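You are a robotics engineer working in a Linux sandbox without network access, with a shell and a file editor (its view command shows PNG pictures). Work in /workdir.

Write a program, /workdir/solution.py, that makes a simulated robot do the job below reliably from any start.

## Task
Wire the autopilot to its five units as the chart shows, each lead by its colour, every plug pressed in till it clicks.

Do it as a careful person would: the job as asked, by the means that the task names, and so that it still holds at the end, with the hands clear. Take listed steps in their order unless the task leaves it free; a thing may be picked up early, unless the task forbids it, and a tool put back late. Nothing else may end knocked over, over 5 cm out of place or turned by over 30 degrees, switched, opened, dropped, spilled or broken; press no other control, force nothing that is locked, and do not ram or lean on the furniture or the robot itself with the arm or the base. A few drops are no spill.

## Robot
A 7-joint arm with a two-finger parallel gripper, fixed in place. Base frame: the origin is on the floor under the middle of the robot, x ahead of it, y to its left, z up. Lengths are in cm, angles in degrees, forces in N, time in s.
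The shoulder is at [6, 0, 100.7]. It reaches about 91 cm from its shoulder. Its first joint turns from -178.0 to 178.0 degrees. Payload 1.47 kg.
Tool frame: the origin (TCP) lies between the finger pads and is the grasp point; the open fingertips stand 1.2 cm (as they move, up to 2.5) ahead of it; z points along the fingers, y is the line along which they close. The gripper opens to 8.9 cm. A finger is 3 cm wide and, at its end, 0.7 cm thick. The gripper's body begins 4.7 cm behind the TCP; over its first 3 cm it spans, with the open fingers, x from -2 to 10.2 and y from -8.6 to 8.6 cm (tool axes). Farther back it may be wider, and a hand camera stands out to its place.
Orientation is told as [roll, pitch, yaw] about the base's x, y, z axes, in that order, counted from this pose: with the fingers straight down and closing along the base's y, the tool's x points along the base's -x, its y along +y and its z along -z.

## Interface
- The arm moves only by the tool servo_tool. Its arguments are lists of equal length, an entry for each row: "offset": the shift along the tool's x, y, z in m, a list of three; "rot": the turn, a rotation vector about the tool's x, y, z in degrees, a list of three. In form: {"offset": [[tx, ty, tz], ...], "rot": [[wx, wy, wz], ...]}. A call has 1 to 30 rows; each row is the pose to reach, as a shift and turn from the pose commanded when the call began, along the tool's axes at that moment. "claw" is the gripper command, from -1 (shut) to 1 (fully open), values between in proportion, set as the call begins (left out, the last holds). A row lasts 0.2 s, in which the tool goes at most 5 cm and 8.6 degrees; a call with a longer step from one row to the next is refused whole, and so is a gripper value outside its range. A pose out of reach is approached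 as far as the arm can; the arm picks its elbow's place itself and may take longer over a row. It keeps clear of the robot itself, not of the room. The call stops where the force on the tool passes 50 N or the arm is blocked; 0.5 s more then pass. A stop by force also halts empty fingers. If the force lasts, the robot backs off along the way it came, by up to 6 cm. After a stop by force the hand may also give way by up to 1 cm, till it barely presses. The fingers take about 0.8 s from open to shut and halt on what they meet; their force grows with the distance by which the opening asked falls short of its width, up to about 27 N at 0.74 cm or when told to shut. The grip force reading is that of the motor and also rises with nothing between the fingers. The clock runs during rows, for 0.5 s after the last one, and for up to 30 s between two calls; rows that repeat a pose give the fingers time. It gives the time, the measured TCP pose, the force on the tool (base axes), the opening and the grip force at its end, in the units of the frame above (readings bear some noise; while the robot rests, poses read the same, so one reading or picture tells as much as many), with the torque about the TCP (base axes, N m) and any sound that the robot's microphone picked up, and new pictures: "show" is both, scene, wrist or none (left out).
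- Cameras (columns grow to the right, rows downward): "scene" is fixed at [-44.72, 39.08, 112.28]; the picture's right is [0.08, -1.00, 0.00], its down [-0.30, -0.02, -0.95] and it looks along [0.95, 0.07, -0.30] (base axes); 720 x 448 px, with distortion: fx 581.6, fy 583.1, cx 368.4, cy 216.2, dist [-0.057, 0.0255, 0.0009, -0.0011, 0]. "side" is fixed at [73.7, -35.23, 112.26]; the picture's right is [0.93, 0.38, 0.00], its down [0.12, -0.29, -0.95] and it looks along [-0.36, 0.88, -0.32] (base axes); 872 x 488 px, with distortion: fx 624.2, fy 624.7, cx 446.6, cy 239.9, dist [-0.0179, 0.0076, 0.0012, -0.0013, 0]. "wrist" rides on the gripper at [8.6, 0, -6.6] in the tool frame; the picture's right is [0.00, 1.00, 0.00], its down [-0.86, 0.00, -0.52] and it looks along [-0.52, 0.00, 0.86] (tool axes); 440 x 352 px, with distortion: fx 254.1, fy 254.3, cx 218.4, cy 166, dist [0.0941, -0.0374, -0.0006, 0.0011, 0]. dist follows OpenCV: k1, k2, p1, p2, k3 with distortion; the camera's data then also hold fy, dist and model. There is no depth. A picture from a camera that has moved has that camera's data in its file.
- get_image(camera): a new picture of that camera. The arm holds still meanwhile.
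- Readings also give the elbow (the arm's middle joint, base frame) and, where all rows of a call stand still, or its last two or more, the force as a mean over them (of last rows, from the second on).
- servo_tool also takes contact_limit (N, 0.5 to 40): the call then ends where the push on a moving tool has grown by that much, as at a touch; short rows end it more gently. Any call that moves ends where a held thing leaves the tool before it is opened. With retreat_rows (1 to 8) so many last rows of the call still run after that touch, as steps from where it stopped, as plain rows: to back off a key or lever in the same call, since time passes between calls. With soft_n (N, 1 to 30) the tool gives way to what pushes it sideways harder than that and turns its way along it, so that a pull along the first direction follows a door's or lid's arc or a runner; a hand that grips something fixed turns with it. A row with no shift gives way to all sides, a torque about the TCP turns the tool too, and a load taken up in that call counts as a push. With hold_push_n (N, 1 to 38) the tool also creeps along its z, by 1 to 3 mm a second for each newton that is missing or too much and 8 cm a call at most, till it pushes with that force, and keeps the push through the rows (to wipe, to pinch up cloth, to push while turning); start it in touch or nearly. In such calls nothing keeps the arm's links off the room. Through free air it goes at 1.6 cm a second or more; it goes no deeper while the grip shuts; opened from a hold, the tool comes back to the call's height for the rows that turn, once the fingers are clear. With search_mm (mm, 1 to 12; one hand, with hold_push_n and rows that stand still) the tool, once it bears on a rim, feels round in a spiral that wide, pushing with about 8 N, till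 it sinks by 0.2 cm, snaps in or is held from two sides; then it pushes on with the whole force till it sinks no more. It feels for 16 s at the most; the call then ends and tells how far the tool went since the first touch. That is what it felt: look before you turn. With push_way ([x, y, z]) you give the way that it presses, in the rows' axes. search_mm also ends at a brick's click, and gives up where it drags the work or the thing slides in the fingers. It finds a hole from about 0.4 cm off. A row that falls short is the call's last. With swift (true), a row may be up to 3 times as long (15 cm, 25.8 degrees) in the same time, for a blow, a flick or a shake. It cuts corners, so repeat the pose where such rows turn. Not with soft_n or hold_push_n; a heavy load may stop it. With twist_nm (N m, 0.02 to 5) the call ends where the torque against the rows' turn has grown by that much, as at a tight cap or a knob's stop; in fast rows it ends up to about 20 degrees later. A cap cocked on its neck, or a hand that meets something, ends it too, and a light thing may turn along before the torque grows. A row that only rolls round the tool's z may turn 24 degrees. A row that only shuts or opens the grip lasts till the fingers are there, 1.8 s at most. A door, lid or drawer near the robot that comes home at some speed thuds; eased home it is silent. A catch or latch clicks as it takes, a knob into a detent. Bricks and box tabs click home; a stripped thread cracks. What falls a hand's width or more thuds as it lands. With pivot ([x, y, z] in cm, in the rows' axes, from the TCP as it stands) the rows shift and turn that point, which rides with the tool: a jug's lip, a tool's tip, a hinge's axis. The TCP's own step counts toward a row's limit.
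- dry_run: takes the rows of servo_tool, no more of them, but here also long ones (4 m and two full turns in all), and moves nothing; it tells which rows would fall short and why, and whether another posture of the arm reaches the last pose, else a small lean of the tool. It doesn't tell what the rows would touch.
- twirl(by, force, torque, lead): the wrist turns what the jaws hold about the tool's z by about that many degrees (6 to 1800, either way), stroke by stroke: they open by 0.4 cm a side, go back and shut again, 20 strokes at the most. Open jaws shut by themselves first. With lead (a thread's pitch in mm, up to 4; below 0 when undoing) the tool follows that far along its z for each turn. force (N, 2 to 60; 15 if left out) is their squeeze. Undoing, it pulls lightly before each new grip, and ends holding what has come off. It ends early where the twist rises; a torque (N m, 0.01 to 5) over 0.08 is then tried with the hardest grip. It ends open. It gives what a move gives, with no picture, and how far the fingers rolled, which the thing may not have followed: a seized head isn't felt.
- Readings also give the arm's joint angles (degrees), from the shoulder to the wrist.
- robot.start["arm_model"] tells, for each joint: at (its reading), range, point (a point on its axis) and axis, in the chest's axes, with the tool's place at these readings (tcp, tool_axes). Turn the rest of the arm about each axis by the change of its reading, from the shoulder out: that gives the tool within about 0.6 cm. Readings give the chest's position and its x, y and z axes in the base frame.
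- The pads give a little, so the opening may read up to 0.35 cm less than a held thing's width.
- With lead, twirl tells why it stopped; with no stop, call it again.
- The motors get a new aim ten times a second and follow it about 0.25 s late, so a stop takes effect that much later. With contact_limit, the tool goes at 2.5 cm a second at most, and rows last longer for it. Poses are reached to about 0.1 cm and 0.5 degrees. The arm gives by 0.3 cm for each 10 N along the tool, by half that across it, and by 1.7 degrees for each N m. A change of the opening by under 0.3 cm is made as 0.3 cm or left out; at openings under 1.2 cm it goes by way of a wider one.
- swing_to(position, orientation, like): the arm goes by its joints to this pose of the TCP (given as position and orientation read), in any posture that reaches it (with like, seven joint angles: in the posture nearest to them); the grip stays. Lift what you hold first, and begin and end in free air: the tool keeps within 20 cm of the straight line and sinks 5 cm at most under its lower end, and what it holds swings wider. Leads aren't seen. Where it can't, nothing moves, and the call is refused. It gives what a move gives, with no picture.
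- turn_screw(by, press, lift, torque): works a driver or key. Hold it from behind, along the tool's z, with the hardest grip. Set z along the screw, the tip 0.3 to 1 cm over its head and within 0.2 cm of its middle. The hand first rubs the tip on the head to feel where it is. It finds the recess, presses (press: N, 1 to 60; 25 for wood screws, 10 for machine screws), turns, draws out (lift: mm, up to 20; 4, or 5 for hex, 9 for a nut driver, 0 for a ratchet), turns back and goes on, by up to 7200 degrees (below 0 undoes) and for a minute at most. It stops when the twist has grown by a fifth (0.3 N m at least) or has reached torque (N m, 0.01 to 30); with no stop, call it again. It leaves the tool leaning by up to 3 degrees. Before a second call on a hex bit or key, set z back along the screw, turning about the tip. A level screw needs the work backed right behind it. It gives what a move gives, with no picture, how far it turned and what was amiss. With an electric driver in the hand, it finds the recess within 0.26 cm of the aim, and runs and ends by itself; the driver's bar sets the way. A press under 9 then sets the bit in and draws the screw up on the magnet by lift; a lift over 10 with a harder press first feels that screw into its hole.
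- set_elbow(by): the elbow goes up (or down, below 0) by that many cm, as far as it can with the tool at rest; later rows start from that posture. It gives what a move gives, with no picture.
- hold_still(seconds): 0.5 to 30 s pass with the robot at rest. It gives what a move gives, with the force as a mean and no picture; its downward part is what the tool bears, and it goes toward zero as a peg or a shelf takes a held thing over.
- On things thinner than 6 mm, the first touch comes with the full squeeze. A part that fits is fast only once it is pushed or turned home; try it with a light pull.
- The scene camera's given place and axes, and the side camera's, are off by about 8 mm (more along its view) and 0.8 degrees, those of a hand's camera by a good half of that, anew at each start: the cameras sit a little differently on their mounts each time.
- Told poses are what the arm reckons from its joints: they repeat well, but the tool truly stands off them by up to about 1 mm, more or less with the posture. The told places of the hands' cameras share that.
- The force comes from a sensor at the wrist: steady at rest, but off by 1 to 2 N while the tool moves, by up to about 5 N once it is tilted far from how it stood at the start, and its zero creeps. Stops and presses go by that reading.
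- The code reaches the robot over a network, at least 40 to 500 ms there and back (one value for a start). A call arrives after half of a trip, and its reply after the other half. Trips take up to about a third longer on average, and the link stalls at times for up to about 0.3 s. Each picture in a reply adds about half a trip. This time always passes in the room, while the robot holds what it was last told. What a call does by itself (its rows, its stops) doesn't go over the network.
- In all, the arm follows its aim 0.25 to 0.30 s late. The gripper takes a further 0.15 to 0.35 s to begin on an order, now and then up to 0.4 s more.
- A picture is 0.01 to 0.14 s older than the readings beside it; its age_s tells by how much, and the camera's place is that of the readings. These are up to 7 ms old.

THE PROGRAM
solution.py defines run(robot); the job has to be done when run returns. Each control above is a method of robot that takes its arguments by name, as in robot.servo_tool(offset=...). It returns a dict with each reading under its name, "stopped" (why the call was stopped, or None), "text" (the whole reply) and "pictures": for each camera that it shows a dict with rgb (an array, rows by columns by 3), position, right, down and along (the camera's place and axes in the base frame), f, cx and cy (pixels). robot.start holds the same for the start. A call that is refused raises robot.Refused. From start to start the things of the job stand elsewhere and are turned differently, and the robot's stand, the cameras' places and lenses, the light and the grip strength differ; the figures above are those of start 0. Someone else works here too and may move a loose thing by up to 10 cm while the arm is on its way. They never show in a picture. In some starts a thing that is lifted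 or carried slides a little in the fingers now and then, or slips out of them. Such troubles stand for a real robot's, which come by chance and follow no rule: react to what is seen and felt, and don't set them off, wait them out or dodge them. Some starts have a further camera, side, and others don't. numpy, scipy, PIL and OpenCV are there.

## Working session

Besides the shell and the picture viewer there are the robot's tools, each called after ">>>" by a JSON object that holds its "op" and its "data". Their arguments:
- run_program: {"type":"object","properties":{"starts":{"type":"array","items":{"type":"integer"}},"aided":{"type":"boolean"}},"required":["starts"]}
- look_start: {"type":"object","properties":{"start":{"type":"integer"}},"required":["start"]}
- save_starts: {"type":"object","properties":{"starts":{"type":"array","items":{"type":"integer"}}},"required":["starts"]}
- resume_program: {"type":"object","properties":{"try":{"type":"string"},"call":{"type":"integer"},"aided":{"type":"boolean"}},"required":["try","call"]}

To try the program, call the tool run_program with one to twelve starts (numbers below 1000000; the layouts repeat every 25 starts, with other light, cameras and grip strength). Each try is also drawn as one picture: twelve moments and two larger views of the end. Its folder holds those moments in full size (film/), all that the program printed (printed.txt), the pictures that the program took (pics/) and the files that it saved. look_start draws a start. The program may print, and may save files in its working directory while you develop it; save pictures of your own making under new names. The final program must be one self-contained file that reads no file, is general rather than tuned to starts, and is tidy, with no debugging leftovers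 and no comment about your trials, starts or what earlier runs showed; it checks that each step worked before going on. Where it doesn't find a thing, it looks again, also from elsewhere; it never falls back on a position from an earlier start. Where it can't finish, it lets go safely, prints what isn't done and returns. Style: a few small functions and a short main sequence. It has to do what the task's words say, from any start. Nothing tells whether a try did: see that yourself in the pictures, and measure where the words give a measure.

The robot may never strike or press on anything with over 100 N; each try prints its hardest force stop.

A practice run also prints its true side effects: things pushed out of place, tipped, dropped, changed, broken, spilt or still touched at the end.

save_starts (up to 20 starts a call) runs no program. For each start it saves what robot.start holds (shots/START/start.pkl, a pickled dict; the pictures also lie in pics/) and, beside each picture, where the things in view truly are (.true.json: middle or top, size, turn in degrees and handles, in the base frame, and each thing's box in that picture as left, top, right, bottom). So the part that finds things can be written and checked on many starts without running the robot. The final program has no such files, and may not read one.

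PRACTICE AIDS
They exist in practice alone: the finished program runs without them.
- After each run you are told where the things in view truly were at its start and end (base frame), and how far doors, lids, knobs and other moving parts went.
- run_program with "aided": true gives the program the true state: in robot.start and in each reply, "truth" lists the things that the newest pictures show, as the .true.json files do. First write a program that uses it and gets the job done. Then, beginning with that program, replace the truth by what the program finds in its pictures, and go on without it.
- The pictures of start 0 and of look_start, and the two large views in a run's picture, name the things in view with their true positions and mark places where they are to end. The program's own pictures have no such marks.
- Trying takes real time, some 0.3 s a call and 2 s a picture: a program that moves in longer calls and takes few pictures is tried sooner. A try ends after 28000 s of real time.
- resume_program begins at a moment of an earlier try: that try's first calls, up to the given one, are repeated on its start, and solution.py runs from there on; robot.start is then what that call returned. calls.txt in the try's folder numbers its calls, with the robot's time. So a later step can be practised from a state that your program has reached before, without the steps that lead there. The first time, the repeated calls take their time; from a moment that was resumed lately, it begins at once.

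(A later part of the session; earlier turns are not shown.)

```bash
cd /workdir; cat src/d_arm.py src/e_see.py
```

```text
# ---------------------------------------------------------------- moving

class Arm:
    """The robot's controls in terms of poses, with its last readings."""

    def __init__(self, robot):
        self.robot, self.random = robot, np.random.default_rng(0)
        self.mount_fix, self.tint, self.grip = np.eye(4), np.ones(3), None
        self.note(robot.start)

    def note(self, reply, aim=None):
        self.reply, self.joints, self.width = reply, np.array(reply['joint angles'], float), reply['width']
        self.tool = pose(reply['position'], Rotation.from_euler('xyz', reply['orientation'], True).as_matrix()) @ DOWN
        lost = aim is None or reply['stopped'] or norm(aim[:3, 3] - self.tool[:3, 3]) > .7
        self.aim = self.tool if lost else aim
        return reply

    def servo(self, tools, **options):
        rows = inv(self.aim) @ np.array(tools)
        return self.note(self.robot.servo_tool(
            offset=(rows[:, :3, 3] / 100).tolist(),
            rot=Rotation.from_matrix(rows[:, :3, :3]).as_rotvec(degrees=True).tolist(), **options), tools[-1])

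    def slide(self, tool, **options):
        """A short straight move; tells whether it got there."""
        return not self.servo(between(self.aim, tool) + [tool], **options)['stopped']

    def jaws(self, width):
        self.servo([self.aim] * 6, claw=float(2 * width / WIDE - 1))

    def swing(self, posture):
        tool = forward(posture)[0][0]
        angles = Rotation.from_matrix((tool @ DOWN)[:3, :3]).as_euler('xyz', True)
        reply = self.robot.swing_to(position=tool[:3, 3].tolist(), orientation=angles.tolist(), like=posture.tolist())
        if self.note(reply, tool)['stopped']:
            raise Trouble('the arm was stopped: ' + str(reply['stopped']))

    def follow(self, postures):
        """Goes through a run of postures in as few swings as keep the tool on its way."""
        run = np.vstack([self.joints, postures])
        tools, at = forward(run)[0], 0
        marks = carry(tools, [(0, 0, TIP), (8, 0, -8)])
        while at < len(run) - 1:
            to = at + 1
            while to + 1 < len(run):
                line = forward(np.linspace(run[at], run[to + 1], to + 2 - at))[0]
                if norm(carry(line, [(0, 0, TIP), (8, 0, -8)]) - marks[at:to + 2]).max() > 1.2:
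                    break
                to += 1
            try:
                self.swing(run[to])
            except self.robot.Refused:
                print('   refused', run[at].round(), run[to].round())  #D
                if self.servo(between(self.aim, tools[at + 1]) + list(tools[at + 2:to + 1]))['stopped']:
                    raise Trouble('the arm was stopped')
            at = to

    def travel(self, world, goal, floor=16):
        """Goes to a posture high over everything, by way of another if the direct way is not clear."""
        for attempt in range(400):
            way = np.linspace(self.joints, goal, 24)
            if attempt:
                via = (self.joints + goal) / 2 + self.random.normal(0, min(5 + attempt / 4, 50), 7) / JOINT_WEIGHT / 2
                via = np.clip(via, LOW + 8, HIGH - 8)
                way = np.vstack([np.linspace(self.joints, via, 13), np.linspace(via, goal, 12)[1:]])
            ends = world.height(forward(way[[0, -1]])[0][:, :3, 3]).min()
            if not world.lofty(way[2:-2], min(floor, ends - 4.5)).all():
                continue
            if strain(way).max() > strain(way[[0, -1]]).max() + 15 + attempt / 8:
                continue
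            try:
                for leg in ([way[12], goal] if attempt else [goal]):
                    pieces = int(abs((leg - self.joints) * JOINT_WEIGHT).max() / 45) + 1
                    for posture in np.linspace(self.joints, leg, pieces + 1)[1:]:
                        self.swing(posture)
                return
            except self.robot.Refused:
                print('   travel refused', self.joints.round(), posture.round())  #D
        raise Trouble('no free way for the arm')

    def look(self):
        """A picture from the hand's camera, once the arm is at rest."""
        self.note(self.robot.hold_still(seconds=.5), self.aim)
        reply = self.robot.get_image(camera='wrist')
        LOG.append(dict(pic=reply['pictures']['wrist'], tool=self.tool, width=self.width, truth=reply.get('truth'), tag=TAG[0]))  #D
        return View(reply['pictures']['wrist'], self)

    def look_at(self, world, target, side, slant, distance, floor=17):
        """A picture of the target from this side and this far off the plumb line, or None if out of reach."""
        back = heading(side) * np.sin(np.radians(slant)) + UP * np.cos(np.radians(slant))
        camera = aimed(target + distance * back, -back, heading(side + 90))
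        options = np.vstack([inverse(camera @ turn(z=roll) @ inv(MOUNT))[::2] for roll in range(0, 360, 20)])
        if not len(options):
            return None
        cost = strain(options) + norm((options - self.joints) * JOINT_WEIGHT) / 30
        options = options[np.argsort(cost)[:(cost < 15).sum()]]
        for some in np.array_split(options, len(options) // 40 + 1):
            if len(some) and (clear := world.lofty(some, floor)).any():
                self.travel(world, some[clear][0])
                return self.look()
        return None
TAG = ['']  #D


# ---------------------------------------------------------------- pictures

class View:
    """A picture from the hand's camera and where it was taken."""

    def __init__(self, picture, arm):
        self.arm, self.rgb = arm, picture['rgb']
        self.told = pose(picture['position'], np.c_[picture['right'], picture['down'], picture['along']])
        self.focal = np.array([picture['f'], picture['fy']])
        self.centre, self.lens = np.array([picture['cx'], picture['cy']]), np.array(picture['dist'], float)
        self.tool, self.width, self.masks = arm.tool, arm.width, {}

    @property
    def camera(self):
        return self.told @ self.arm.mount_fix

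    def pixels(self, points):
        seen = carry(inv(self.camera), points)
        x, y = np.moveaxis(np.clip(seen[..., :2] / np.maximum(seen[..., 2:], .5), -1.4, 1.4), -1, 0)
        k1, k2, p1, p2 = self.lens[:4]
        r = x * x + y * y
        k = 1 + k1 * r + k2 * r * r
        return np.stack([x * k + 2 * p1 * x * y + p2 * (r + 2 * x * x),
                         y * k + 2 * p2 * x * y + p1 * (r + 2 * y * y)], -1) * self.focal + self.centre

    def rays(self, pixels):
        flat = cv2.undistortPoints(((pixels - self.centre) / self.focal).reshape(-1, 1, 2), np.eye(3), self.lens)
        return unit(np.c_[flat[:, 0], np.ones(len(flat))]) @ self.camera[:3, :3].T

    def on_level(self, pixels, z):
        rays, eye = self.rays(pixels), self.camera[:3, 3]
        return eye + rays * ((z - eye[2]) / rays[:, 2:])

    def read(self, image, points, outside=0.):
        """The image's values where the points show."""
        column, row = np.moveaxis(self.pixels(points), -1, 0)
        return ndimage.map_coordinates(image, [row, column], order=1, cval=outside, output=np.float32)

    @cached_property
    def free(self):
        """1 where the fingers do not hide the room."""
        free = np.ones(self.rgb.shape[:2], np.uint8)
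        for side in (1, -1):
            balls = finger(self.width, side)
            for part in (balls[:-4], balls[-4:]):
                points = (part[:, None, :3] + (part[:, None, 3:] + .45) * np.vstack([np.eye(3), -np.eye(3)])).reshape(-1, 3)
                outline = cv2.convexHull(self.pixels(carry(self.tool, points)).astype(np.int32))
                cv2.fillConvexPoly(free, outline, 0)
        return free

    def mask(self, colour):
        """How much of this colour each pixel holds, from 0 to 1."""
        if colour not in self.masks:
            light = cv2.GaussianBlur(self.rgb / self.arm.tint, (0, 0), .5)
            total, grey = light.sum(2, keepdims=True), np.array(CHROMA['white'])
            tinge = (light - total * grey) / (total + .12)
            if colour == 'white':
                level = (light / grey).min(2) / 3
                around = cv2.medianBlur(np.uint8(np.clip(120 * level, 0, 255)), 61) / 120
                share = np.clip((level / np.maximum(around, .55) - 1.03) / .3, 0, 1)
                share *= np.clip((.04 - norm(cv2.blur(tinge, (3, 3)))) / .015, 0, 1)
            else:
                full = CHROMA[colour] - grey
                amount = tinge @ full / (full @ full)
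                stray = norm(tinge - amount[..., None] * full) / norm(full)
                share = np.clip((amount - .2) / .5, 0, 1) * np.clip((.13 + .17 * amount - stray) / .08, 0, 1)
            self.masks[colour] = share.astype(np.float32)
        return self.masks[colour]


# ---------------------------------------------------------------- the board and the chart

def guess_boards(view, table):
    """Board poses for the orange patches that have the autopilot's size."""
    orange = cv2.inRange(cv2.cvtColor(view.rgb, cv2.COLOR_RGB2HSV), (7, 150, 50), (19, 255, 255))
    _, labels, stats, _ = cv2.connectedComponentsWithStats(orange)
    for index in 1 + np.argsort(-stats[1:, 4])[:3]:
        points = view.on_level(np.argwhere(labels == index)[:, ::-1], table + 2.8)
        (x, y), size, angle = cv2.minAreaRect(points[:, :2].astype(np.float32))
        if 11 < max(size) < 16.5 and 7.5 < min(size) < 13:
            away = np.degrees(np.arctan2(y - SHOULDER[1], x - SHOULDER[0]))
            angle += 90 * (size[0] < size[1])
            yield pose((x, y, table)) @ turn(z=away - 90 + (angle - away) % 180 - 90)


def find_hole(view, frame, hole, reach):
    """The pixel of a socket's hole near the frame's origin: a dark patch with a rim. None if not plain."""
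    fine, wide, deep = 30, hole[0], hole[1] or hole[0]
    a, b, n = int((wide / 2 + .35) * fine), int((deep / 2 + .35) * fine), int(reach * fine)
    x, y = abs(np.mgrid[-a:a + 1, -b:b + 1]) / fine
    edge = np.maximum(x - wide / 2, y - deep / 2) if hole[1] else np.hypot(x, y) - wide / 2
    blur = .55 * norm(frame[:3, 3] - view.camera[:3, 3]) / view.focal[0]
    basis = np.linalg.qr(np.c_[np.ones(edge.size), ndtr(-edge / blur).ravel(), ndtr((.07 - edge) / blur).ravel()])[0]
    patch = carry(frame, grid(np.arange(-a - n, a + n + 1), np.arange(-b - n, b + n + 1), [0]) / fine)
    fitted = total = 0
    for channel in np.moveaxis(view.rgb, -1, 0):
        flat = view.read(channel, patch).reshape(2 * (a + n) + 1, -1)
        flat -= flat.mean()
        parts = [cv2.matchTemplate(flat, k.reshape(edge.shape).astype(np.float32), cv2.TM_CCORR) for k in basis.T]
        fitted += parts[1] ** 2 + parts[2] ** 2
        total += cv2.matchTemplate(flat * flat, np.ones(edge.shape, np.float32), cv2.TM_CCORR) - parts[0] ** 2
    score = fitted / (total + 12 * edge.size)
    i, j = np.unravel_index(score.argmax(), score.shape)
    if score[i, j] < .6 or not (0 < i < 2 * n and 0 < j < 2 * n):
        return None
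    peak = [.5 * (s[0] - s[2]) / (s[0] - 2 * s[1] + s[2]) for s in (score[i - 1:i + 2, j], score[i, j - 1:j + 2])]
    return view.pixels(carry(frame, np.array([i - n + peak[0], j - n + peak[1], 0]) / fine))


def adjust(arm, board, views, reach):
    """Fits the board's pose and the camera's true seat on the hand to the holes seen."""
    holes = [(view, socket, find_hole(view, board @ pose(socket), link.hole, reach))
             for view in views for link in LINKS for socket in link.sockets
             if view.read(view.free, carry(board, [socket]))[0] > .99]
    holes = [hole for hole in holes if hole[2] is not None]
    if len(holes) < 16:
        raise Trouble('the sockets were not found')

    def errors(v):
        arm.mount_fix = pose(v[:3]) @ turn(*v[3:6])
        moved = board @ pose(v[6:9]) @ turn(z=v[9])
        return np.concatenate([view.pixels(carry(moved, socket)) - pixel for view, socket, pixel in holes] + [v[:6] / 3])

    fit = least_squares(errors, np.zeros(10), loss='cauchy', f_scale=2.5 * reach).x
    return board @ pose(fit[6:9]) @ turn(z=fit[9]), np.median(abs(errors(fit)))


def measure_board(arm, guess):
    """Looks at the board from several sides and returns its exact pose."""
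    world = World(guess)
    shots = ((0, 0, 8, 28), (0, 0, 35, 21), (-10, -70, 30, 21), (-10, 20, 10, 20), (-6, 80, 35, 22),
             (10, 70, 30, 21), (10, -20, 10, 20), (6, -80, 35, 22))
    views = [arm.look_at(world, carry(guess, (x, 0, 3)), world.front + side, slant, distance, 7)
             for x, side, slant, distance in shots]
    views = [view for view in views if view]
    places = [seen[:3, 3] for view in views for seen in guess_boards(view, guess[2, 3])]
    guess = pose(np.median(places + [guess[:3, 3]], 0), guess[:3, :3])
    for reach in (1.8, .8, .3):
        guess, error = adjust(arm, guess, views, reach)
    if error > .6:
        raise Trouble('the sockets do not match the board')
    plate = carry(guess, grid((-10.5, -9, 9, 10.5), np.arange(-4, 11), [.6]))
    shades = np.vstack([np.stack([view.read(c, plate, np.nan) for c in np.moveaxis(view.rgb, -1, 0)], 1) for view in views])
    arm.tint = np.nanmedian(shades, 0)
    print('board', len(views), error.round(2), arm.tint, guess[:3, 3])  #D
    return guess


def find_board(arm):
    """Sweeps the hand's camera over the bench till the board is found."""
    for bearing in (45, 75, 15, 105, -15, 45):
        try:
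            arm.swing(np.array([bearing, -10, 0, 110, 0, 62, 0.]))
        except arm.robot.Refused:
            continue
        for guess in guess_boards(arm.look(), BENCH_HEIGHT):
            try:
                return World(measure_board(arm, guess))
            except Trouble as trouble:
                print('board', trouble)  #D
                arm.mount_fix = np.eye(4)
    raise Trouble('the board was not found')


def fit_chart(world, view):
    """The chart's pose, how well its drawing matches, and how much of each colour each of its lines holds."""
    def on_face(points):
        return np.c_[np.array(points)[:, 0], np.zeros(len(points)), np.array(points)[:, 1]]

    rim = np.array([p for p in grid(*[np.linspace(-1, 1, 7)] * 2) if abs(p).max() == 1])
    inside, outside = (on_face(rim * (np.array([6.8, 5.8]) + margin) + (0, 12)) for margin in (-.5, .5))
    lines = [on_face(np.linspace(*link.line, 8)) for link in LINKS]
    orange = view.mask('paper orange')
    inked = np.max([view.mask(colour) for colour in COLOURS[:4]], 0) * (1 - orange)
    best = np.array([0, 22, 0.])
    for step, count in ((1.3, 15), (.5, 4), (.2, 4)):
        tries = best + grid(*[np.arange(-count, count + 1)] * 3) * step * (1, .7, 1.5)
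        faces = np.tile(np.eye(4), (len(tries), 1, 1))
        faces[:, :3, :3], faces[:, :2, 3] = spin(np.radians(tries[:, 2]), 2), tries[:, :2]
        faces = world.board @ faces @ turn(x=-CHART_LEAN)
        score = sum(sign * view.read(cv2.GaussianBlur(image, (0, 0), 3 * step), carry(faces, points)).mean(1)
                    for sign, image, points in ((1, orange, inside), (-1, orange, outside), (1, inked, np.vstack(lines))))
        best, face = tries[score.argmax()], faces[score.argmax()]
    shares = [[view.read(view.mask(colour), carry(face, line)).mean() for colour in COLOURS] for line in lines]
    return face, score.max(), np.array(shares)


def read_chart(arm, world):
    """Finds where the chart stands and which colour it gives to each unit."""
    for x, side, distance in ((2, 0, 40), (-8, 25, 44), (12, -25, 44), (2, 0, 48)):
        view = arm.look_at(world, carry(world.board, (x, 22, 12)), world.front + side, 55, distance)
        if view:
            face, score, shares = fit_chart(world, view)
            links, colours = linear_sum_assignment(-shares)
            if score > .8 and np.sort(shares[links, colours])[1] > .4:
                world.chart, world.colour = face, {link: COLOURS[c] for link, c in zip(LINKS, colours)}
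                return
    raise Trouble('the chart could not be read')
```

```bash
cd /workdir; cat src/f_leads.py src/g_plan.py
```

```text
# ---------------------------------------------------------------- the leads

def plug_parts(link, across):
    """The corners of a plug's body, of its strain relief with the start of the cord, and of its pin."""
    def ring(radius, z):
        return [(*(radius * heading(a))[:2], z) for a in range(0, 360, 30)]

    wide, thick = link.body
    if thick:
        body = grid((-.5, .5), (-.5, .5), (0, -1)) * (wide + thick - across, across, BODY)
        pin = grid((-.5, .5), (-.5, .5), (0, 1)) * (*np.roll(link.hole, int(across == wide)) - .08, link.pin)
    else:
        body = np.array(ring(wide / 2, 0) + ring(wide / 2, .5 - BODY) + ring(.42, -BODY))
        pin = np.array(ring(link.hole[0] / 2 - .03, 0) + ring(link.hole[0] / 2 - .03, link.pin))
    return body, np.array(ring(.32, -BODY) + ring(.2, -BODY - RELIEF) + ring(.17, -BODY - RELIEF - .4)), pin


class Outline:
    """Compares a plug's outline at any pose with the colour that the pictures show round one place."""

    def __init__(self, views, colour, link, middle, across=None):
        self.parts, self.windows = plug_parts(link, across or link.body[0]), []
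        for view in views:
            size = view.focal[0] / carry(inv(view.camera), middle)[2]
            steps = np.arange(-int(3 * size), int(3 * size) + 1, 1 + int(size / 14))
            pixels = grid(steps, steps)
            pixels = (pixels[norm(pixels) < 3 * size] + view.pixels(middle)).astype(int)
            pixels = pixels[((pixels >= 0) & (pixels < view.rgb.shape[1::-1])).all(1)]
            pixels = pixels[view.free[pixels[:, 1], pixels[:, 0]] > 0]
            if len(pixels) > .35 * len(steps) ** 2:
                self.windows.append((view, np.float32(pixels), view.mask(colour)[pixels[:, 1], pixels[:, 0]], size))

    def distances(self, plug):
        """For each picture, how far each pixel lies outside the plug's outline, in cm."""
        for view, pixels, _, size in self.windows:
            nearest = []
            for part in self.parts:
                corners = cv2.convexHull(np.float32(view.pixels(carry(plug, part))))[:, 0]
                normals = unit((np.roll(corners, -1, 0) - corners)[:, ::-1] * np.float32((1, -1)))
                nearest.append((normals @ pixels.T - (normals * corners).sum(1)[:, None]).max(0))
            outside = np.minimum(*nearest[:2])
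            pin_in_front = (view.camera[:3, 3] - plug[:3, 3]) @ plug[:3, 2] > 0
            yield (np.maximum(outside, -nearest[2]) if pin_in_front else outside) / size

    def errors(self, plug, blur=.07):
        return np.concatenate([np.clip(.5 - outside / (3 * blur), 0, 1) - window[2]
                               for outside, window in zip(self.distances(plug), self.windows)])

    def match(self, plug):
        """Near 1 where the colour fills the outline and keeps inside it."""
        return np.mean([window[2][outside < -.08].sum() / max((outside < -.08).sum(), 1)
                        - window[2][abs(outside - .25) < .13].sum() / max((abs(outside - .25) < .13).sum(), 1)
                        for outside, window in zip(self.distances(plug), self.windows)])

    def fit(self, plug, stiffness, blurs=(.2, .07)):
        """The best pose near this one. stiffness: how firmly each of its shifts and turns is held."""
        def moved(v):
            return plug @ pose(v[:3] - UP * BODY / 2) @ turn(*v[3:] * 30) @ pose(UP * BODY / 2)

        v = np.zeros(6)
        for blur in blurs:
            v = least_squares(lambda u: np.r_[self.errors(moved(u - 1), blur), (u - 1) * stiffness], v + 1,
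                              diff_step=.01, max_nfev=10, xtol=2e-3, ftol=1e-4).x - 1
        return moved(v)


def carve(world, views, colour, centre):
    """The points round the centre that show this colour in every picture, and how strongly."""
    def agreed(points, spread):
        seen = np.array([view.read(np.where(view.free, cv2.dilate(view.mask(colour), np.ones((spread,) * 2)), np.nan),
                                   points, np.nan) for view in views])
        return np.where(np.isfinite(seen).sum(0) >= 3, np.nan_to_num(seen, nan=1).min(0), 0)

    cells = carry(pose((*centre[:2], world.board[2, 3])), grid(*[np.arange(-REGION, REGION)] * 2, np.arange(19)) + .5)
    cells = cells[agreed(cells, 15) > .4]
    points = (cells[:, None] + grid(*[(-.375, -.125, .125, .375)] * 3)).reshape(-1, 3)
    points = points[agreed(points, 3) > .4]
    points = points[world.gap(points) > np.where(world.height(points) > 7, .8, .2)]
    return points, agreed(points, 1)


def settled(world, outline, plug):
    """The plug laid exactly level on the table, if the pictures show it so."""
    along, middle = unit(plug[:3, 2] * (1, 1, 0)), carry(plug, -UP * BODY / 2)
    if abs(plug[2, 2]) > .16 or abs(world.height(middle) - .7) > .35:
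        return plug
    level = outline.fit(aimed(middle + along * BODY / 2 + UP * (.6 - world.height(middle)), along, UP), LEVEL, [.07])
    return level if outline.match(level) > outline.match(plug) - .08 else plug


def find_plugs(world, views, link, points, strength):
    """The poses of the lead's loose plugs, fitted to the thick places of its cloud."""
    if len(points) < 50:
        return []
    tree, plugs = cKDTree(points), []
    bulk = np.array([strength[near].sum() for near in tree.query_ball_point(points, .8)])
    bulk[world.height(points) > 7] = 0
    for seated in world.seated:
        bulk[norm(points - world.socket(*seated) - 1.3 * UP) < 1.7] = 0
    for _ in range(6):
        if bulk.max() < 55 or len(plugs) == 2 - sum(held is link for held, _ in world.seated):
            break
        near = tree.query_ball_point(points[bulk.argmax()], 1.3)
        middle = np.average(points[near], 0, bulk[near] ** 2)
        peak = bulk.max()  #D
        bulk[norm(points - middle) < 1.7] = 0
        outline = Outline(views, world.colour[link], link, middle)
        if len(outline.windows) < 3:
            continue
        starts = [pose(middle) @ turn(z=yaw) @ turn(y=dip) @ aimed((1.1, 0, 0), (1, 0, 0), UP)
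                  for yaw in range(0, 360, 20) for dip in (0, 35)]
        starts.sort(key=lambda plug: norm(outline.errors(plug, .2)))
        flipped = next(plug for plug in starts if plug[:3, 2] @ starts[0][:3, 2] < -.3)
        rolls = [turn()] + [turn(z=70)] * bool(link.body[1])
        plug = min((outline.fit(start @ roll, .3) for start in (starts[0], flipped) for roll in rolls),
                   key=lambda plug: norm(outline.errors(plug)))
        FITS.append((link, peak, outline.match(plug), plug))  #D
        if outline.match(plug) > .62 and all(norm(plug[:3, 3] - other[:3, 3]) > 1 for other in plugs):
            plugs.append(settled(world, outline, plug))
            bulk[norm(points - carry(plug, -UP * 1.6)) < 2] = 0
    return plugs
FITS = []  #D


def survey(arm, world, centre):
    """Looks at a place from four sides and renews what is known of the leads there."""
    def unseen(points):
        inside = abs(points - centre)[:, :2].max(1) < REGION - 1
        return ~inside | (np.sum([view.read(view.free, points) > .9 for view in views], 0) < 3)

    views, first = [], arm.random.uniform(-25, 25) + world.front
    centre = np.array([*centre[:2], world.board[2, 3] + 2])
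    for side in (0, 90, 180, 270, 45, 315, 135, 225):
        for slant in (30, 16) if len(views) < 4 else ():
            view = arm.look_at(world, centre, first + side, slant, 33)
            if view:
                views.append(view)
                break
    if len(views) < 3:
        return views
    for link in LINKS:
        points, strength = carve(world, views, world.colour[link], centre)
        world.leads[link] = np.vstack([world.leads[link][unseen(world.leads[link])], points])
        found = find_plugs(world, views, link, points, strength)
        kept = [plug for plug in world.loose[link] if unseen(carry(plug, [3 * UP, -5 * UP])).any()
                and all(norm(plug[:3, 3] - other[:3, 3]) > 1.5 for other in found)]
        world.loose[link] = (found + kept)[:2]
    return views


# ---------------------------------------------------------------- choosing grips and ways

# plug: its pose as it lies; held: its pose in the tool's frame once gripped, y along the closing line;
# across: its size between the pads; bend: the side, along that y, to which its cord curves.
Grip = namedtuple('Grip', 'cost plug tool held opening across bend')


def fouling(cords, tool, width):
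    """About how many cm of cord lie where the fingers go, and how many in the bulk of the hand."""
    local = carry(inv(tool), cords)
    local = local[norm(local - (0, 0, -5)) < 14]
    balls = hand_balls(width)
    balls = balls[balls[:, 3] > 0]
    fingers = (abs(local - (0, 0, .3)) < (1.6, width / 2 + .9, 2.3)).all(1)
    return np.array([fingers.sum(), (norm(local[:, None] - balls[:, :3]) < balls[:, 3]).any(1).sum()]) / 45


def plug_in_hand(slope, camera_side, depth):
    """A plug's pose in the tool's frame. slope: the fingers' angle off its normal, toward its pin;
    depth: how far the pads' lowest corner reaches past its axis. The pads end just behind its face."""
    cos, sin = np.cos(np.radians(slope)), np.sin(np.radians(slope))
    tool = aimed((0, 0, 0), (-cos, 0, sin), camera_side * np.array([sin, 0, cos]))
    corners = carry(tool, [(-1.5, 0, TIP), (1.5, 0, TIP)])
    tool[:3, 3] = -depth - corners[:, 0].min(), 0, -FACE_CLEAR - corners[:, 2].max()
    return inv(tool)


def contact(slope, depth):
    """How much of the plug's length the pads bear on."""
    corner, tan = FACE_CLEAR + 3 * np.cos(np.radians(slope)), np.tan(np.radians(abs(slope) + .1))
    return min(corner + depth * tan, 2.3) - max(corner - depth / tan, FACE_CLEAR)


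def grip_frames(link, plug):
    """The ways to set the closing line across a plug: the plug's frame turned so, and its size between the pads."""
    wide, thick = link.body
    if thick:
        frames = [(plug @ turn(z=roll), thick if roll % 180 else wide) for roll in range(0, 360, 90)]
    else:
        frames = [(aimed(plug[:3, 3], plug[:3, 2], UP + (1e-6, 0, 0)) @ turn(z=roll), wide) for roll in range(0, 360, 20)]
    return frames if plug[2, 2] < STANDING else [max(frames, key=lambda f: f[0][2, 0])]


def grips(world, link, plug, loosely=False):
    """The grips on a plug that the hand has room for. loosely: also those that are only fit to move it."""
    own = carry(inv(plug), world.leads[link])
    cords = np.vstack([world.cords(link), world.leads[link][(norm(own[:, :2]) > 1.4) | (abs(own[:, 2] + 3) > 4.5)]])
    shapes = product((-40, -20, 0, 20, 40), (1, -1), (0, -18, 18, -33, 33)) if loosely else \
        [(slope, 1, 0) for slope in (45, 50, 55, 60)] + [(slope, -1, 0) for slope in (14, 20, 27, 35, 43)]
    depths = np.arange(1.3, .42, -.04)
    for (slope, camera_side, skew), (frame, across) in product(list(shapes), grip_frames(link, plug)):
        level = frame if plug[2, 2] < STANDING else aimed(plug[:3, 3], plug[:3, 2], UP)
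        skewed = level @ pose(-UP * BODY / 2) @ turn(x=skew) @ pose(UP * BODY / 2)
        bend = np.clip(carry(inv(frame), world.leads[link])[:, 1].mean(), -1, 1)
        for spare in (1.6, .9):
            opening = across + spare + abs(skew) / 25
            tools = np.array([skewed @ inv(plug_in_hand(slope, camera_side, depth)) for depth in depths])
            fits = np.flatnonzero(world.hand_room(tools, opening) > .04)
            if not len(fits) or world.hand_room(tools[fits[0]] @ pose((0, 0, -APPROACH)), opening)[0] < 0:
                continue
            tool, depth = tools[fits[0]], depths[fits[0]]
            cost = (world.ease(tool) + fouling(cords, tool, opening) @ (6, .5) + 1.6 - spare + abs(skew) / 10
                    + 6 * excess(1.3 - contact(slope, depth)) + 1.5 * (camera_side < 0) + excess(5 * (.55 - depth)))
            if cost < 40:
                yield Grip(cost, frame, tool, plug_in_hand(slope, camera_side, depth), opening, across, bend)


def seats(world, link, end, grip):
    """The tool's poses with the held plug home in its socket, each with its cost, the best first."""
    if link.body[1]:
        leans = (0, 180) if grip.across == link.body[0] else (90, 270)
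    else:
        leans = range(-120, 121, 15)
    cords, found = world.cords(link), []
    for lean in leans:
        tool = aimed(world.socket(link, end), -UP, heading(world.front + lean)) @ inv(grip.held)
        way = np.array([tool, tool @ pose((0, 0, -APPROACH)), raised(tool, 6)])
        if world.hand_room(way, grip.across + RELEASE).min() > 0:
            cost = world.ease(tool) + fouling(cords, tool, grip.across + RELEASE) @ (2, .6) + excess(abs(lean) / 90)
            found.append((cost, tool))
    return sorted((seat for seat in found if seat[0] < 30), key=lambda seat: seat[0])


def resting_places(world, link, plugs, costs):
    """Of some poses on the table, those where a plug can be gripped well, each with its cost, the best first."""
    plugs = np.array(plugs)
    around = carry(plugs, grid([0], (-2, 0, 2), (1.5, -1, -3.5)))
    local = carry(inv(world.board), around)
    cords = world.cords(link)
    cords = cKDTree(np.vstack([cords[world.height(cords) < 6], SHOULDER]))
    costs = (np.array(costs) + excess(3.2 - cords.query(around)[0].min(1)) + excess(3 - world.gap(around + .7 * UP).min(1))
             + 9 * excess(-5 - local[..., 1].min(1)) + excess(abs(local[..., 0]).max(1) - 37)
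             + 50 * (world.gap(around - .4 * UP).min(1) < .2))
    found = []
    for index in np.argsort(costs)[:70]:
        tools = [plugs[index] @ inv(plug_in_hand(slope, side, .5)) for slope, side in ((55, 1), (14, -1))]
        ease = [world.ease(tool) + 30 * excess(-world.hand_room(tool, 3.3)[0]) for tool in tools]
        found.append((costs[index] + min(min(ease) + 4, ease[0]), plugs[index]))
    return sorted((place for place in found if place[0] < 40), key=lambda place: place[0])


def places_round(world, link, end):
    """Where the loose plug may lie, pointing away, while the other is in this socket."""
    socket = world.socket(link, end)
    socket[2] = world.board[2, 3] + .6
    ways = [(heading(angle), far) for angle in range(0, 360, 10) for far in (15, 18, 21, 24)]
    return resting_places(world, link, [aimed(socket + far * way, way, UP) for way, far in ways],
                          [((far - 19) / 3.5) ** 2 for _, far in ways])


def places_near(world, link, plug):
    """Where a plug that is hard to reach may be laid instead."""
    yaw = np.degrees(np.arctan2(plug[1, 2], plug[0, 2]))
    middle = np.array([*plug[:2, 3], world.board[2, 3] + .6])
    moves = grid(*[np.arange(-21, 22, 3)] * 2, (-60, -30, 0, 30, 60))
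    plugs = [aimed(middle + (x, y, 0), heading(yaw + twist), UP) for x, y, twist in moves]
    far = [excess(norm((p[:3, 3] - 17 * p[:3, 2] - SHOULDER)[:2]) - 56) for p in plugs]
    return resting_places(world, link, plugs, norm(moves * (.15, .15, .03)) + .3 * np.array(far))


def upright(world, grip, seat, place, height):
    """The tool's pose with the held plug turned as for its socket, at this height over a place."""
    return pose((*place[:2], world.board[2, 3] + height), (seat @ grip.held)[:3, :3]) @ inv(grip.held)


def way_by_landing(world, link, grip, seat, landing):
    """The stops for a lead's first plug: the lead is hung over the landing, the other plug is set down there,
    and the lead is drawn out to the socket."""
    plug = seat @ grip.held
    over = landing[:3, 3] - 3 * grip.bend * plug[:3, 1] + 1.5 * plug[:3, 0]
    stops = [raised(grip.tool, 12), upright(world, grip, seat, over, 24), upright(world, grip, seat, over, 19)]
    sweep = np.linspace(carry(landing, -3 * UP), plug[:3, 3] + 8 * UP, 20)
    cost = 1.2 * (1 - grip.bend * plug[:3, 1] @ landing[:3, 2]) + snagging(world, link, sweep)
    return cost, stops + [raised(seat, 8), raised(seat, HOVER + link.pin)]


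def snagging(world, link, points):
    """How much of the other leads is near these points, which the lead's cord will sweep."""
    cords = world.cords(link)
    return (cKDTree(points).query(cords[world.height(cords) > 2.5])[0] < 1.2).sum() / 45


def ways_on_tether(world, link, end, grip, seat):
    """The stops for a lead's second plug, round the seated one in front, behind or above, each with its cost."""
    anchor, plug = world.socket(link, 1 - end) + (BODY + RELIEF) * UP, seat @ grip.held
    middle = ((grip.tool @ grip.held)[:3, 3] + plug[:3, 3]) / 2
    for aside, height, cost in ((8, 13, 0), (-6, 14, 3), (0, 19, 3)):
        via = middle + aside * heading(world.front)
        stops = [raised(grip.tool, height / 2), upright(world, grip, seat, via, height), raised(seat, height - 6)]
        tools = np.array(through([grip.tool] + stops))
        tails = carry(tools @ grip.held, [-UP * (BODY + RELIEF)])[:, 0]
        if norm(tails[len(tails) // 3:] - anchor).max() < TETHER:
            cost += snagging(world, link, np.linspace(tails, anchor, 16).reshape(-1, 3))
            yield cost, stops + [raised(seat, HOVER + link.pin)]


def best_run(world, grip, stops, start=None):
    """The postures that take the gripped plug through the stops, and their cost; None if there is no clear way."""
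    runs = []
    for long_way in (False, True):
        tools = through(stops, long_way)
        if world.hand_room(np.array(tools), grip.across).min() > -.02:
            run = postures_along(world, tools, start)
            if run:
                runs.append((run[0], run[1] + 3 * long_way))
        if runs and runs[0][1] < 12:
            break
    return min(runs, key=lambda run: run[1], default=None)


def approach(grip):
    """The stops from high over a plug down to its grip."""
    ready = grip.tool @ pose((0, 0, -APPROACH))
    return [raised(ready @ pose((0, 0, -3)), 11), ready, grip.tool]


# stops: the way on from the grip; rest: where a loose plug will then lie; first: the posture to begin in.
Plan = namedtuple('Plan', 'cost grip stops rest first')


def best_plan(world, options):
    """The best of the most promising plans for which the arm has a way."""
    plans = []
    for plan in sorted(options, key=lambda option: option.cost)[:40]:
        run = best_run(world, plan.grip, approach(plan.grip) + plan.stops)
        if run:
            plans.append(plan._replace(cost=plan.cost + run[1] / 3, first=run[0][0]))
        if len(plans) == 4:
            break
    return min(plans, key=lambda plan: plan.cost, default=None)


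def plan_plugging(world, link, end):
    """The best way to bring one of the lead's loose plugs over a socket."""
    options, tethered = [], (link, 1 - end) in world.seated
    landings = [] if tethered else places_round(world, link, end)[:12:3]
    candidates = [grip for plug in world.loose[link] for grip in grips(world, link, plug)]
    for grip in sorted(candidates, key=lambda grip: grip.cost)[:16]:
        for seat_cost, seat in seats(world, link, end, grip)[:3]:
            ways = [(cost, stops, None) for cost, stops in ways_on_tether(world, link, end, grip, seat)] if tethered else []
            for landing_cost, landing in landings:
                cost, stops = way_by_landing(world, link, grip, seat, landing)
                ways.append((cost + landing_cost, stops, landing[:3, 3]))
            options += [Plan(grip.cost + seat_cost + cost, grip, stops, rest, None) for cost, stops, rest in ways]
    return best_plan(world, options)


def way_to_rest(world, grip, start, place):
    """The stops that lay the held plug down at a place."""
    tools = np.array([raised(place @ inv(grip.held), lift) for lift in np.arange(.05, 3, .1)])
    tool = tools[np.argmax(world.hand_room(tools, grip.opening) > .08)]
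    lift = 3 if norm(tool[:3, 3] - start[:3, 3]) < 22 and world.height(start[:3, 3]) < 4 else 8
    return [raised(start, lift), raised(tool, lift), tool]


def plan_moving(world, link, end):
    """The best way to lay one of the lead's loose plugs where it is easier to grip."""
    options = []
    for plug in world.loose[link]:
        places = places_round(world, link, 1 - end) if (link, 1 - end) in world.seated else places_near(world, link, plug)
        candidates = sorted(grips(world, link, plug, loosely=True), key=lambda grip: grip.cost)
        options += [Plan(grip.cost + cost, grip, way_to_rest(world, grip, grip.tool, place), place[:3, 3], None)
                    for grip in candidates[:5] for cost, place in places[:4]]
    return best_plan(world, options)
```

```bash
cd /workdir; cat src/h_act.py; cat dev/off.py; ls runs dev; df -h . | tail -1; nproc
```

```text
# ---------------------------------------------------------------- handling the plugs

def go_through(arm, world, stops, grip=None):
    """Takes the tool through the stops from where it is."""
    run = best_run(world, grip, [arm.aim] + stops, arm.joints) if grip else \
        postures_along(world, through([arm.aim] + stops), arm.joints)
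    if not run:
        raise Trouble('no way for the arm')
    arm.follow(run[0])


def holding(arm, link):
    """Whether the jaws' opening is that of the plug."""
    return any(abs(arm.width - size) < .25 for size in link.body if size)


def take(arm, world, link, plan):
    """Comes down on a plug, looks once more, grips it, and returns the grip as it turned out."""
    grip = plan.grip
    arm.travel(world, plan.first)
    arm.jaws(grip.opening)
    go_through(arm, world, approach(grip)[1:2])
    TAG[0] = 'ready'  #D
    outline = Outline([arm.look()], world.colour[link], link, carry(grip.plug, -UP * BODY / 2), grip.across)
    plug = outline.fit(grip.plug, LEVEL) if outline.windows else grip.plug
    match = outline.match(plug) if outline.windows else 0
    print('   ready', round(match, 2), (inv(grip.plug) @ plug)[:3, 3], off(plug, link, world))  #D
    if match < .55 or norm(plug[:3, 3] - grip.plug[:3, 3]) > 1:
        raise Trouble('the plug is not where it was seen')
    tool = plug @ inv(grip.plug) @ grip.tool
    arm.slide(tool @ pose((0, 0, 1 - APPROACH)))
    arm.slide(tool, contact_limit=6)
    if norm(arm.tool[:3, 3] - tool[:3, 3]) > .5:
        raise Trouble('something is in the way of the fingers')
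    arm.jaws(0)
    arm.grip = grip._replace(tool=arm.aim, held=inv(arm.tool) @ tool @ grip.held)
    TAG[0] = 'grip'; arm.look()  #D
    print('   grip', arm.width, (inv(tool) @ arm.tool)[:3, 3], off(arm.tool @ arm.grip.held, link, world))  #D
    if abs(arm.width - grip.across) > .25:
        raise Trouble('the grip missed the plug')


def let_go(arm, world):
    """Opens the jaws a little and draws the hand back and up, feeling for a cord that has caught on it."""
    arm.jaws(min(max(arm.width, 1.2) + RELEASE, 4))
    arm.grip = None
    arm.slide(arm.aim @ pose((0, 0, -APPROACH)), contact_limit=6)
    rise(arm, world)


def rise(arm, world):
    """Takes the empty hand up over the cords and opens it."""
    for attempt in range(6):
        short = 22 - world.height(carry(arm.aim, TIP * UP))
        if short < 2:
            break
        back = -arm.aim[:3, 2] * (1, 1, 0) * .5
        aside = arm.aim[:3, 1] * (0, 3, -3)[attempt % 3]
        ways = [pose(UP * short + back * short * share + aside) @ arm.aim for share in (1, .4, 0, -.5)]
        runs = [(postures_along(world, between(arm.aim, tool), arm.joints), tool) for tool in ways
                if world.hand_room(tool, arm.width)[0] > 1]
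        runs = [(run[1] + 3 * index, run[0]) for index, (run, _) in enumerate(runs) if run]
        if runs:
            arm.follow(min(runs, key=lambda run: run[0])[1])
        else:
            arm.slide(pose(UP * min(short, 6) + aside) @ arm.aim, contact_limit=6)
    arm.jaws(WIDE)


def press_home(arm, world, link, end):
    """Lowers the held plug onto its socket, feels for the hole and presses till it clicks."""
    for reach in (4, 9):
        seat = aimed(world.socket(link, end), -UP, (arm.aim @ arm.grip.held)[:3, 0]) @ inv(arm.grip.held)
        arm.servo([raised(seat, link.pin + HOVER)] * 3)
        TAG[0] = 'hover'; arm.look()  #D
        print('   hover', arm.width, off(arm.tool @ arm.grip.held, link, world))  #D
        arm.slide(raised(seat, link.pin + .2), contact_limit=4)
        reply = arm.servo([arm.aim] * 2, hold_push_n=28, search_mm=reach, push_way=(-arm.aim[2, :3]).tolist())
        plug = arm.tool @ arm.grip.held
        print('   press', reply.get('heard'), plug[:3, 3] - world.socket(link, end), np.degrees(np.arccos(-plug[2, 2])).round(1), reply.get('mean force'), reply.get('the tool went since the first touch'), str(reply['stopped'])[:50])  #D
        if 'snap' in str(reply.get('heard')):
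            world.seated.add((link, end))
            return
        if not holding(arm, link):
            break
        arm.slide(raised(arm.aim, link.pin + HOVER))
    raise Trouble('the plug did not click')


def put_down(arm, world, link, end):
    """Lays the held plug on a free part of the table."""
    tethered = (link, 1 - end) in world.seated
    places = places_round(world, link, 1 - end if tethered else end)
    for _, place in places[:12]:
        stops = way_to_rest(world, arm.grip, arm.aim, place)
        run = best_run(world, arm.grip, [arm.aim] + stops, arm.joints)
        if run:
            arm.follow(run[0])
            world.expected[link] = place[:3, 3]
            return


def locate(arm, world, link):
    """Looks for the lead's loose plugs: where they should be, where its cord shows, then all over the table."""
    places = [world.expected.get(link), None] + list(carry(world.board, [(-30, 4, 0), (30, 4, 0), (0, 6, 0), (-32, 18, 0), (32, 18, 0)]))
    for place in places:
        if world.loose[link]:
            return
        if place is None:
            low = world.leads[link][world.height(world.leads[link]) < 4]
            place = np.median(low, 0) if len(low) > 100 else None
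        if place is not None:
            TAG[0] = 'locate'  #D
            survey(arm, world, place)
    if not world.loose[link]:
        raise Trouble('no loose plug was found')


def plug_in(arm, world, link, end, may_move):
    """One try at a socket. A plug that cannot be gripped well is first moved, if that is allowed."""
    locate(arm, world, link)
    plan = plan_plugging(world, link, end)
    moving = plan_moving(world, link, end) if plan is None or may_move and plan.cost > 25 else None
    print(world.colour[link], end, 'plan', desc(world, plan), 'move', desc(world, moving), 't', arm.reply['clock'])  #D
    plan = moving if moving and (plan is None or moving.cost < plan.cost - 10) else plan
    world.loose[link] = []
    if plan is None:
        raise Trouble('the plug is out of reach')
    world.expected[link] = plan.grip.plug[:3, 3]
    take(arm, world, link, plan)
    world.leads[link] = np.zeros((0, 3))
    if plan.rest is not None:
        world.expected[link] = plan.rest
    go_through(arm, world, plan.stops, arm.grip)
    if not holding(arm, link):
        raise Trouble('the plug slipped out')
    if plan is not moving:
        press_home(arm, world, link, end)
    let_go(arm, world)


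def recover(arm, world, link, end):
    """After a step that failed: lays down what is held and takes the hand clear."""
    try:
        if arm.grip and holding(arm, link) and world.height((arm.tool @ arm.grip.held)[:3, 3]) > 2.5:
            put_down(arm, world, link, end)
    except Trouble:
        pass
    let_go(arm, world)


def connect(arm, world, link):
    """Plugs in both ends of a lead, the unit's first."""
    for end in (0, 1):
        for attempt in range(7):
            if (link, end) in world.seated:
                break
            try:
                plug_in(arm, world, link, end, attempt % 3 < 2)
            except Trouble as trouble:
                print('  TROUBLE', trouble, 't', arm.reply['clock'])  #D
                world.loose[link] = []
                recover(arm, world, link, end)
        else:
            return
    TAG[0] = 'done'  #D
    survey(arm, world, (world.socket(link, 0) + world.socket(link, 1)) / 2)


def next_link(world, waiting):
    """The back row goes first, as the hand leans over the front row; in it, the middle lead if it is easy."""
    back = [link for link in waiting if link.sockets[1][1] > 0]
    if len(back) < 2:
        return (back or waiting)[0]
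    plans = {link: plan_plugging(world, link, 0) for link in back}
    return min(back, key=lambda link: (plans[link].cost if plans[link] else 60) + 4 * abs(link.sockets[1][0]))


def run(robot):
    arm = Arm(robot)
    try:  #D
        work(arm)  #D
    finally:  #D
        w = DBG[0]; pickle.dump(dict(log=LOG, board=w.board, chart=w.chart, fix=arm.mount_fix, tint=arm.tint), open('log.pkl', 'wb'))  #D
def work(arm):  #D
    world = find_board(arm)
    DBG.append(world)  #D
    read_chart(arm, world)
    TAG[0] = 'first'  #D
    for x in (28, -28):
        survey(arm, world, carry(world.board, (x, 4, 0)))
    waiting = list(LINKS)
    while waiting:
        link = next_link(world, waiting)
        waiting.remove(link)
        connect(arm, world, link)
    print('seated', len(world.seated), 't', arm.reply['clock'])
DBG = []  #D
def desc(w, p):  #D
    if not p: return 'none'  #D
    g = p.grip; loc = lambda x: carry(inv(w.board), x).round().astype(int)[:2]  #D
    return f"c{p.cost:.0f} g{g.cost:.0f} a{np.degrees(np.arcsin(g.held[2,2])):.0f}{'B' if g.held[0,2]>0 else 'A'} b{g.bend:.0f} w{g.across} at{loc(g.plug[:3,3])} dip{-np.degrees(np.arcsin(g.plug[2,2])):.0f} roll{np.degrees(np.arcsin(g.plug[2,1])):.0f}" + (f" rest{loc(p.rest)}" if p.rest is not None else '')  #D
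def off(plug, link, w):  #D
    T = [t for t in LOG[-1]['truth'] or [] if t['name'] == w.colour[link] + ' plug']  #D
    if not T: return ''  #D
    m = carry(plug, -UP * (BODY - link.pin) / 2); t = min(T, key=lambda t: norm(m - t['centre']))  #D
    return f"true{plug[:3,:3].T @ (t['centre'] - m)} tilt {t['tilt']} vs {np.degrees(np.arccos(-plug[2,2])):.0f}"  #D
from lib import *
import glob
class FA: pass
def loadrun(d):
    D=pickle.load(open(f'/workdir/runs/{d}/log.pkl','rb')); a=FA(); a.mount_fix=D['fix']; a.tint=D['tint']; a.width=8.87; V=[]
    for l in D['log']:
        a.tool=l['tool']; a.width=l['width']; v=View(l['pic'],a); v.tag=l['tag']; v.truth=l['truth']; V.append(v)
    w=World(D['board']); w.chart=D.get('chart'); w.colour={L:c for L,c in zip(LINKS,('blue','yellow','green','red','white'))}
    return a,w,V
def mont(ims,nc,fn='/workdir/dev/v.png'):
    ims=[np.ascontiguousarray(i) for i in ims]
    while len(ims)%nc: ims.append(np.zeros_like(ims[0]))
    cv2.imwrite(fn,np.vstack([np.hstack(ims[i:i+nc]) for i in range(0,len(ims),nc)])[...,::-1])
R14=[f'014_start{s}' for s in (101,103,105,108,110,111,113,115,116,119,121,124)]
dev:
ba1.py
base.py
c1.py
cam.py
e1.py
e2.py
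e3.py
e4.py
e5.py
e6.py
e7.py
e8.py
e9.py
kin.py
lay.png
lay.py
lib.py
m_scene0.png
m_scene1.png
m_scene2.png
m_side0.png
m_side1.png
m_side2.png
m_wrist0.png
m_wrist1.png
m_wrist2.png
mont.py
mov.py
off.py
show.py
t1.py
t2.py
t3.py
t4.py
v.png
v2.png
v3.png

runs:
003_start0
004_start0
005_start0
005_start10
005_start11
005_start7
006_start7
007_start7
008_start7
009_start7
010_start7
011_start7
012_start7
013_start0
013_start7
014_start101
014_start103
014_start105
014_start108
014_start110
014_start111
014_start113
014_start115
014_start116
014_start119
014_start121
014_start124
015_start113
/dev/vda        252G  2.1G   80G   3% /
2
```

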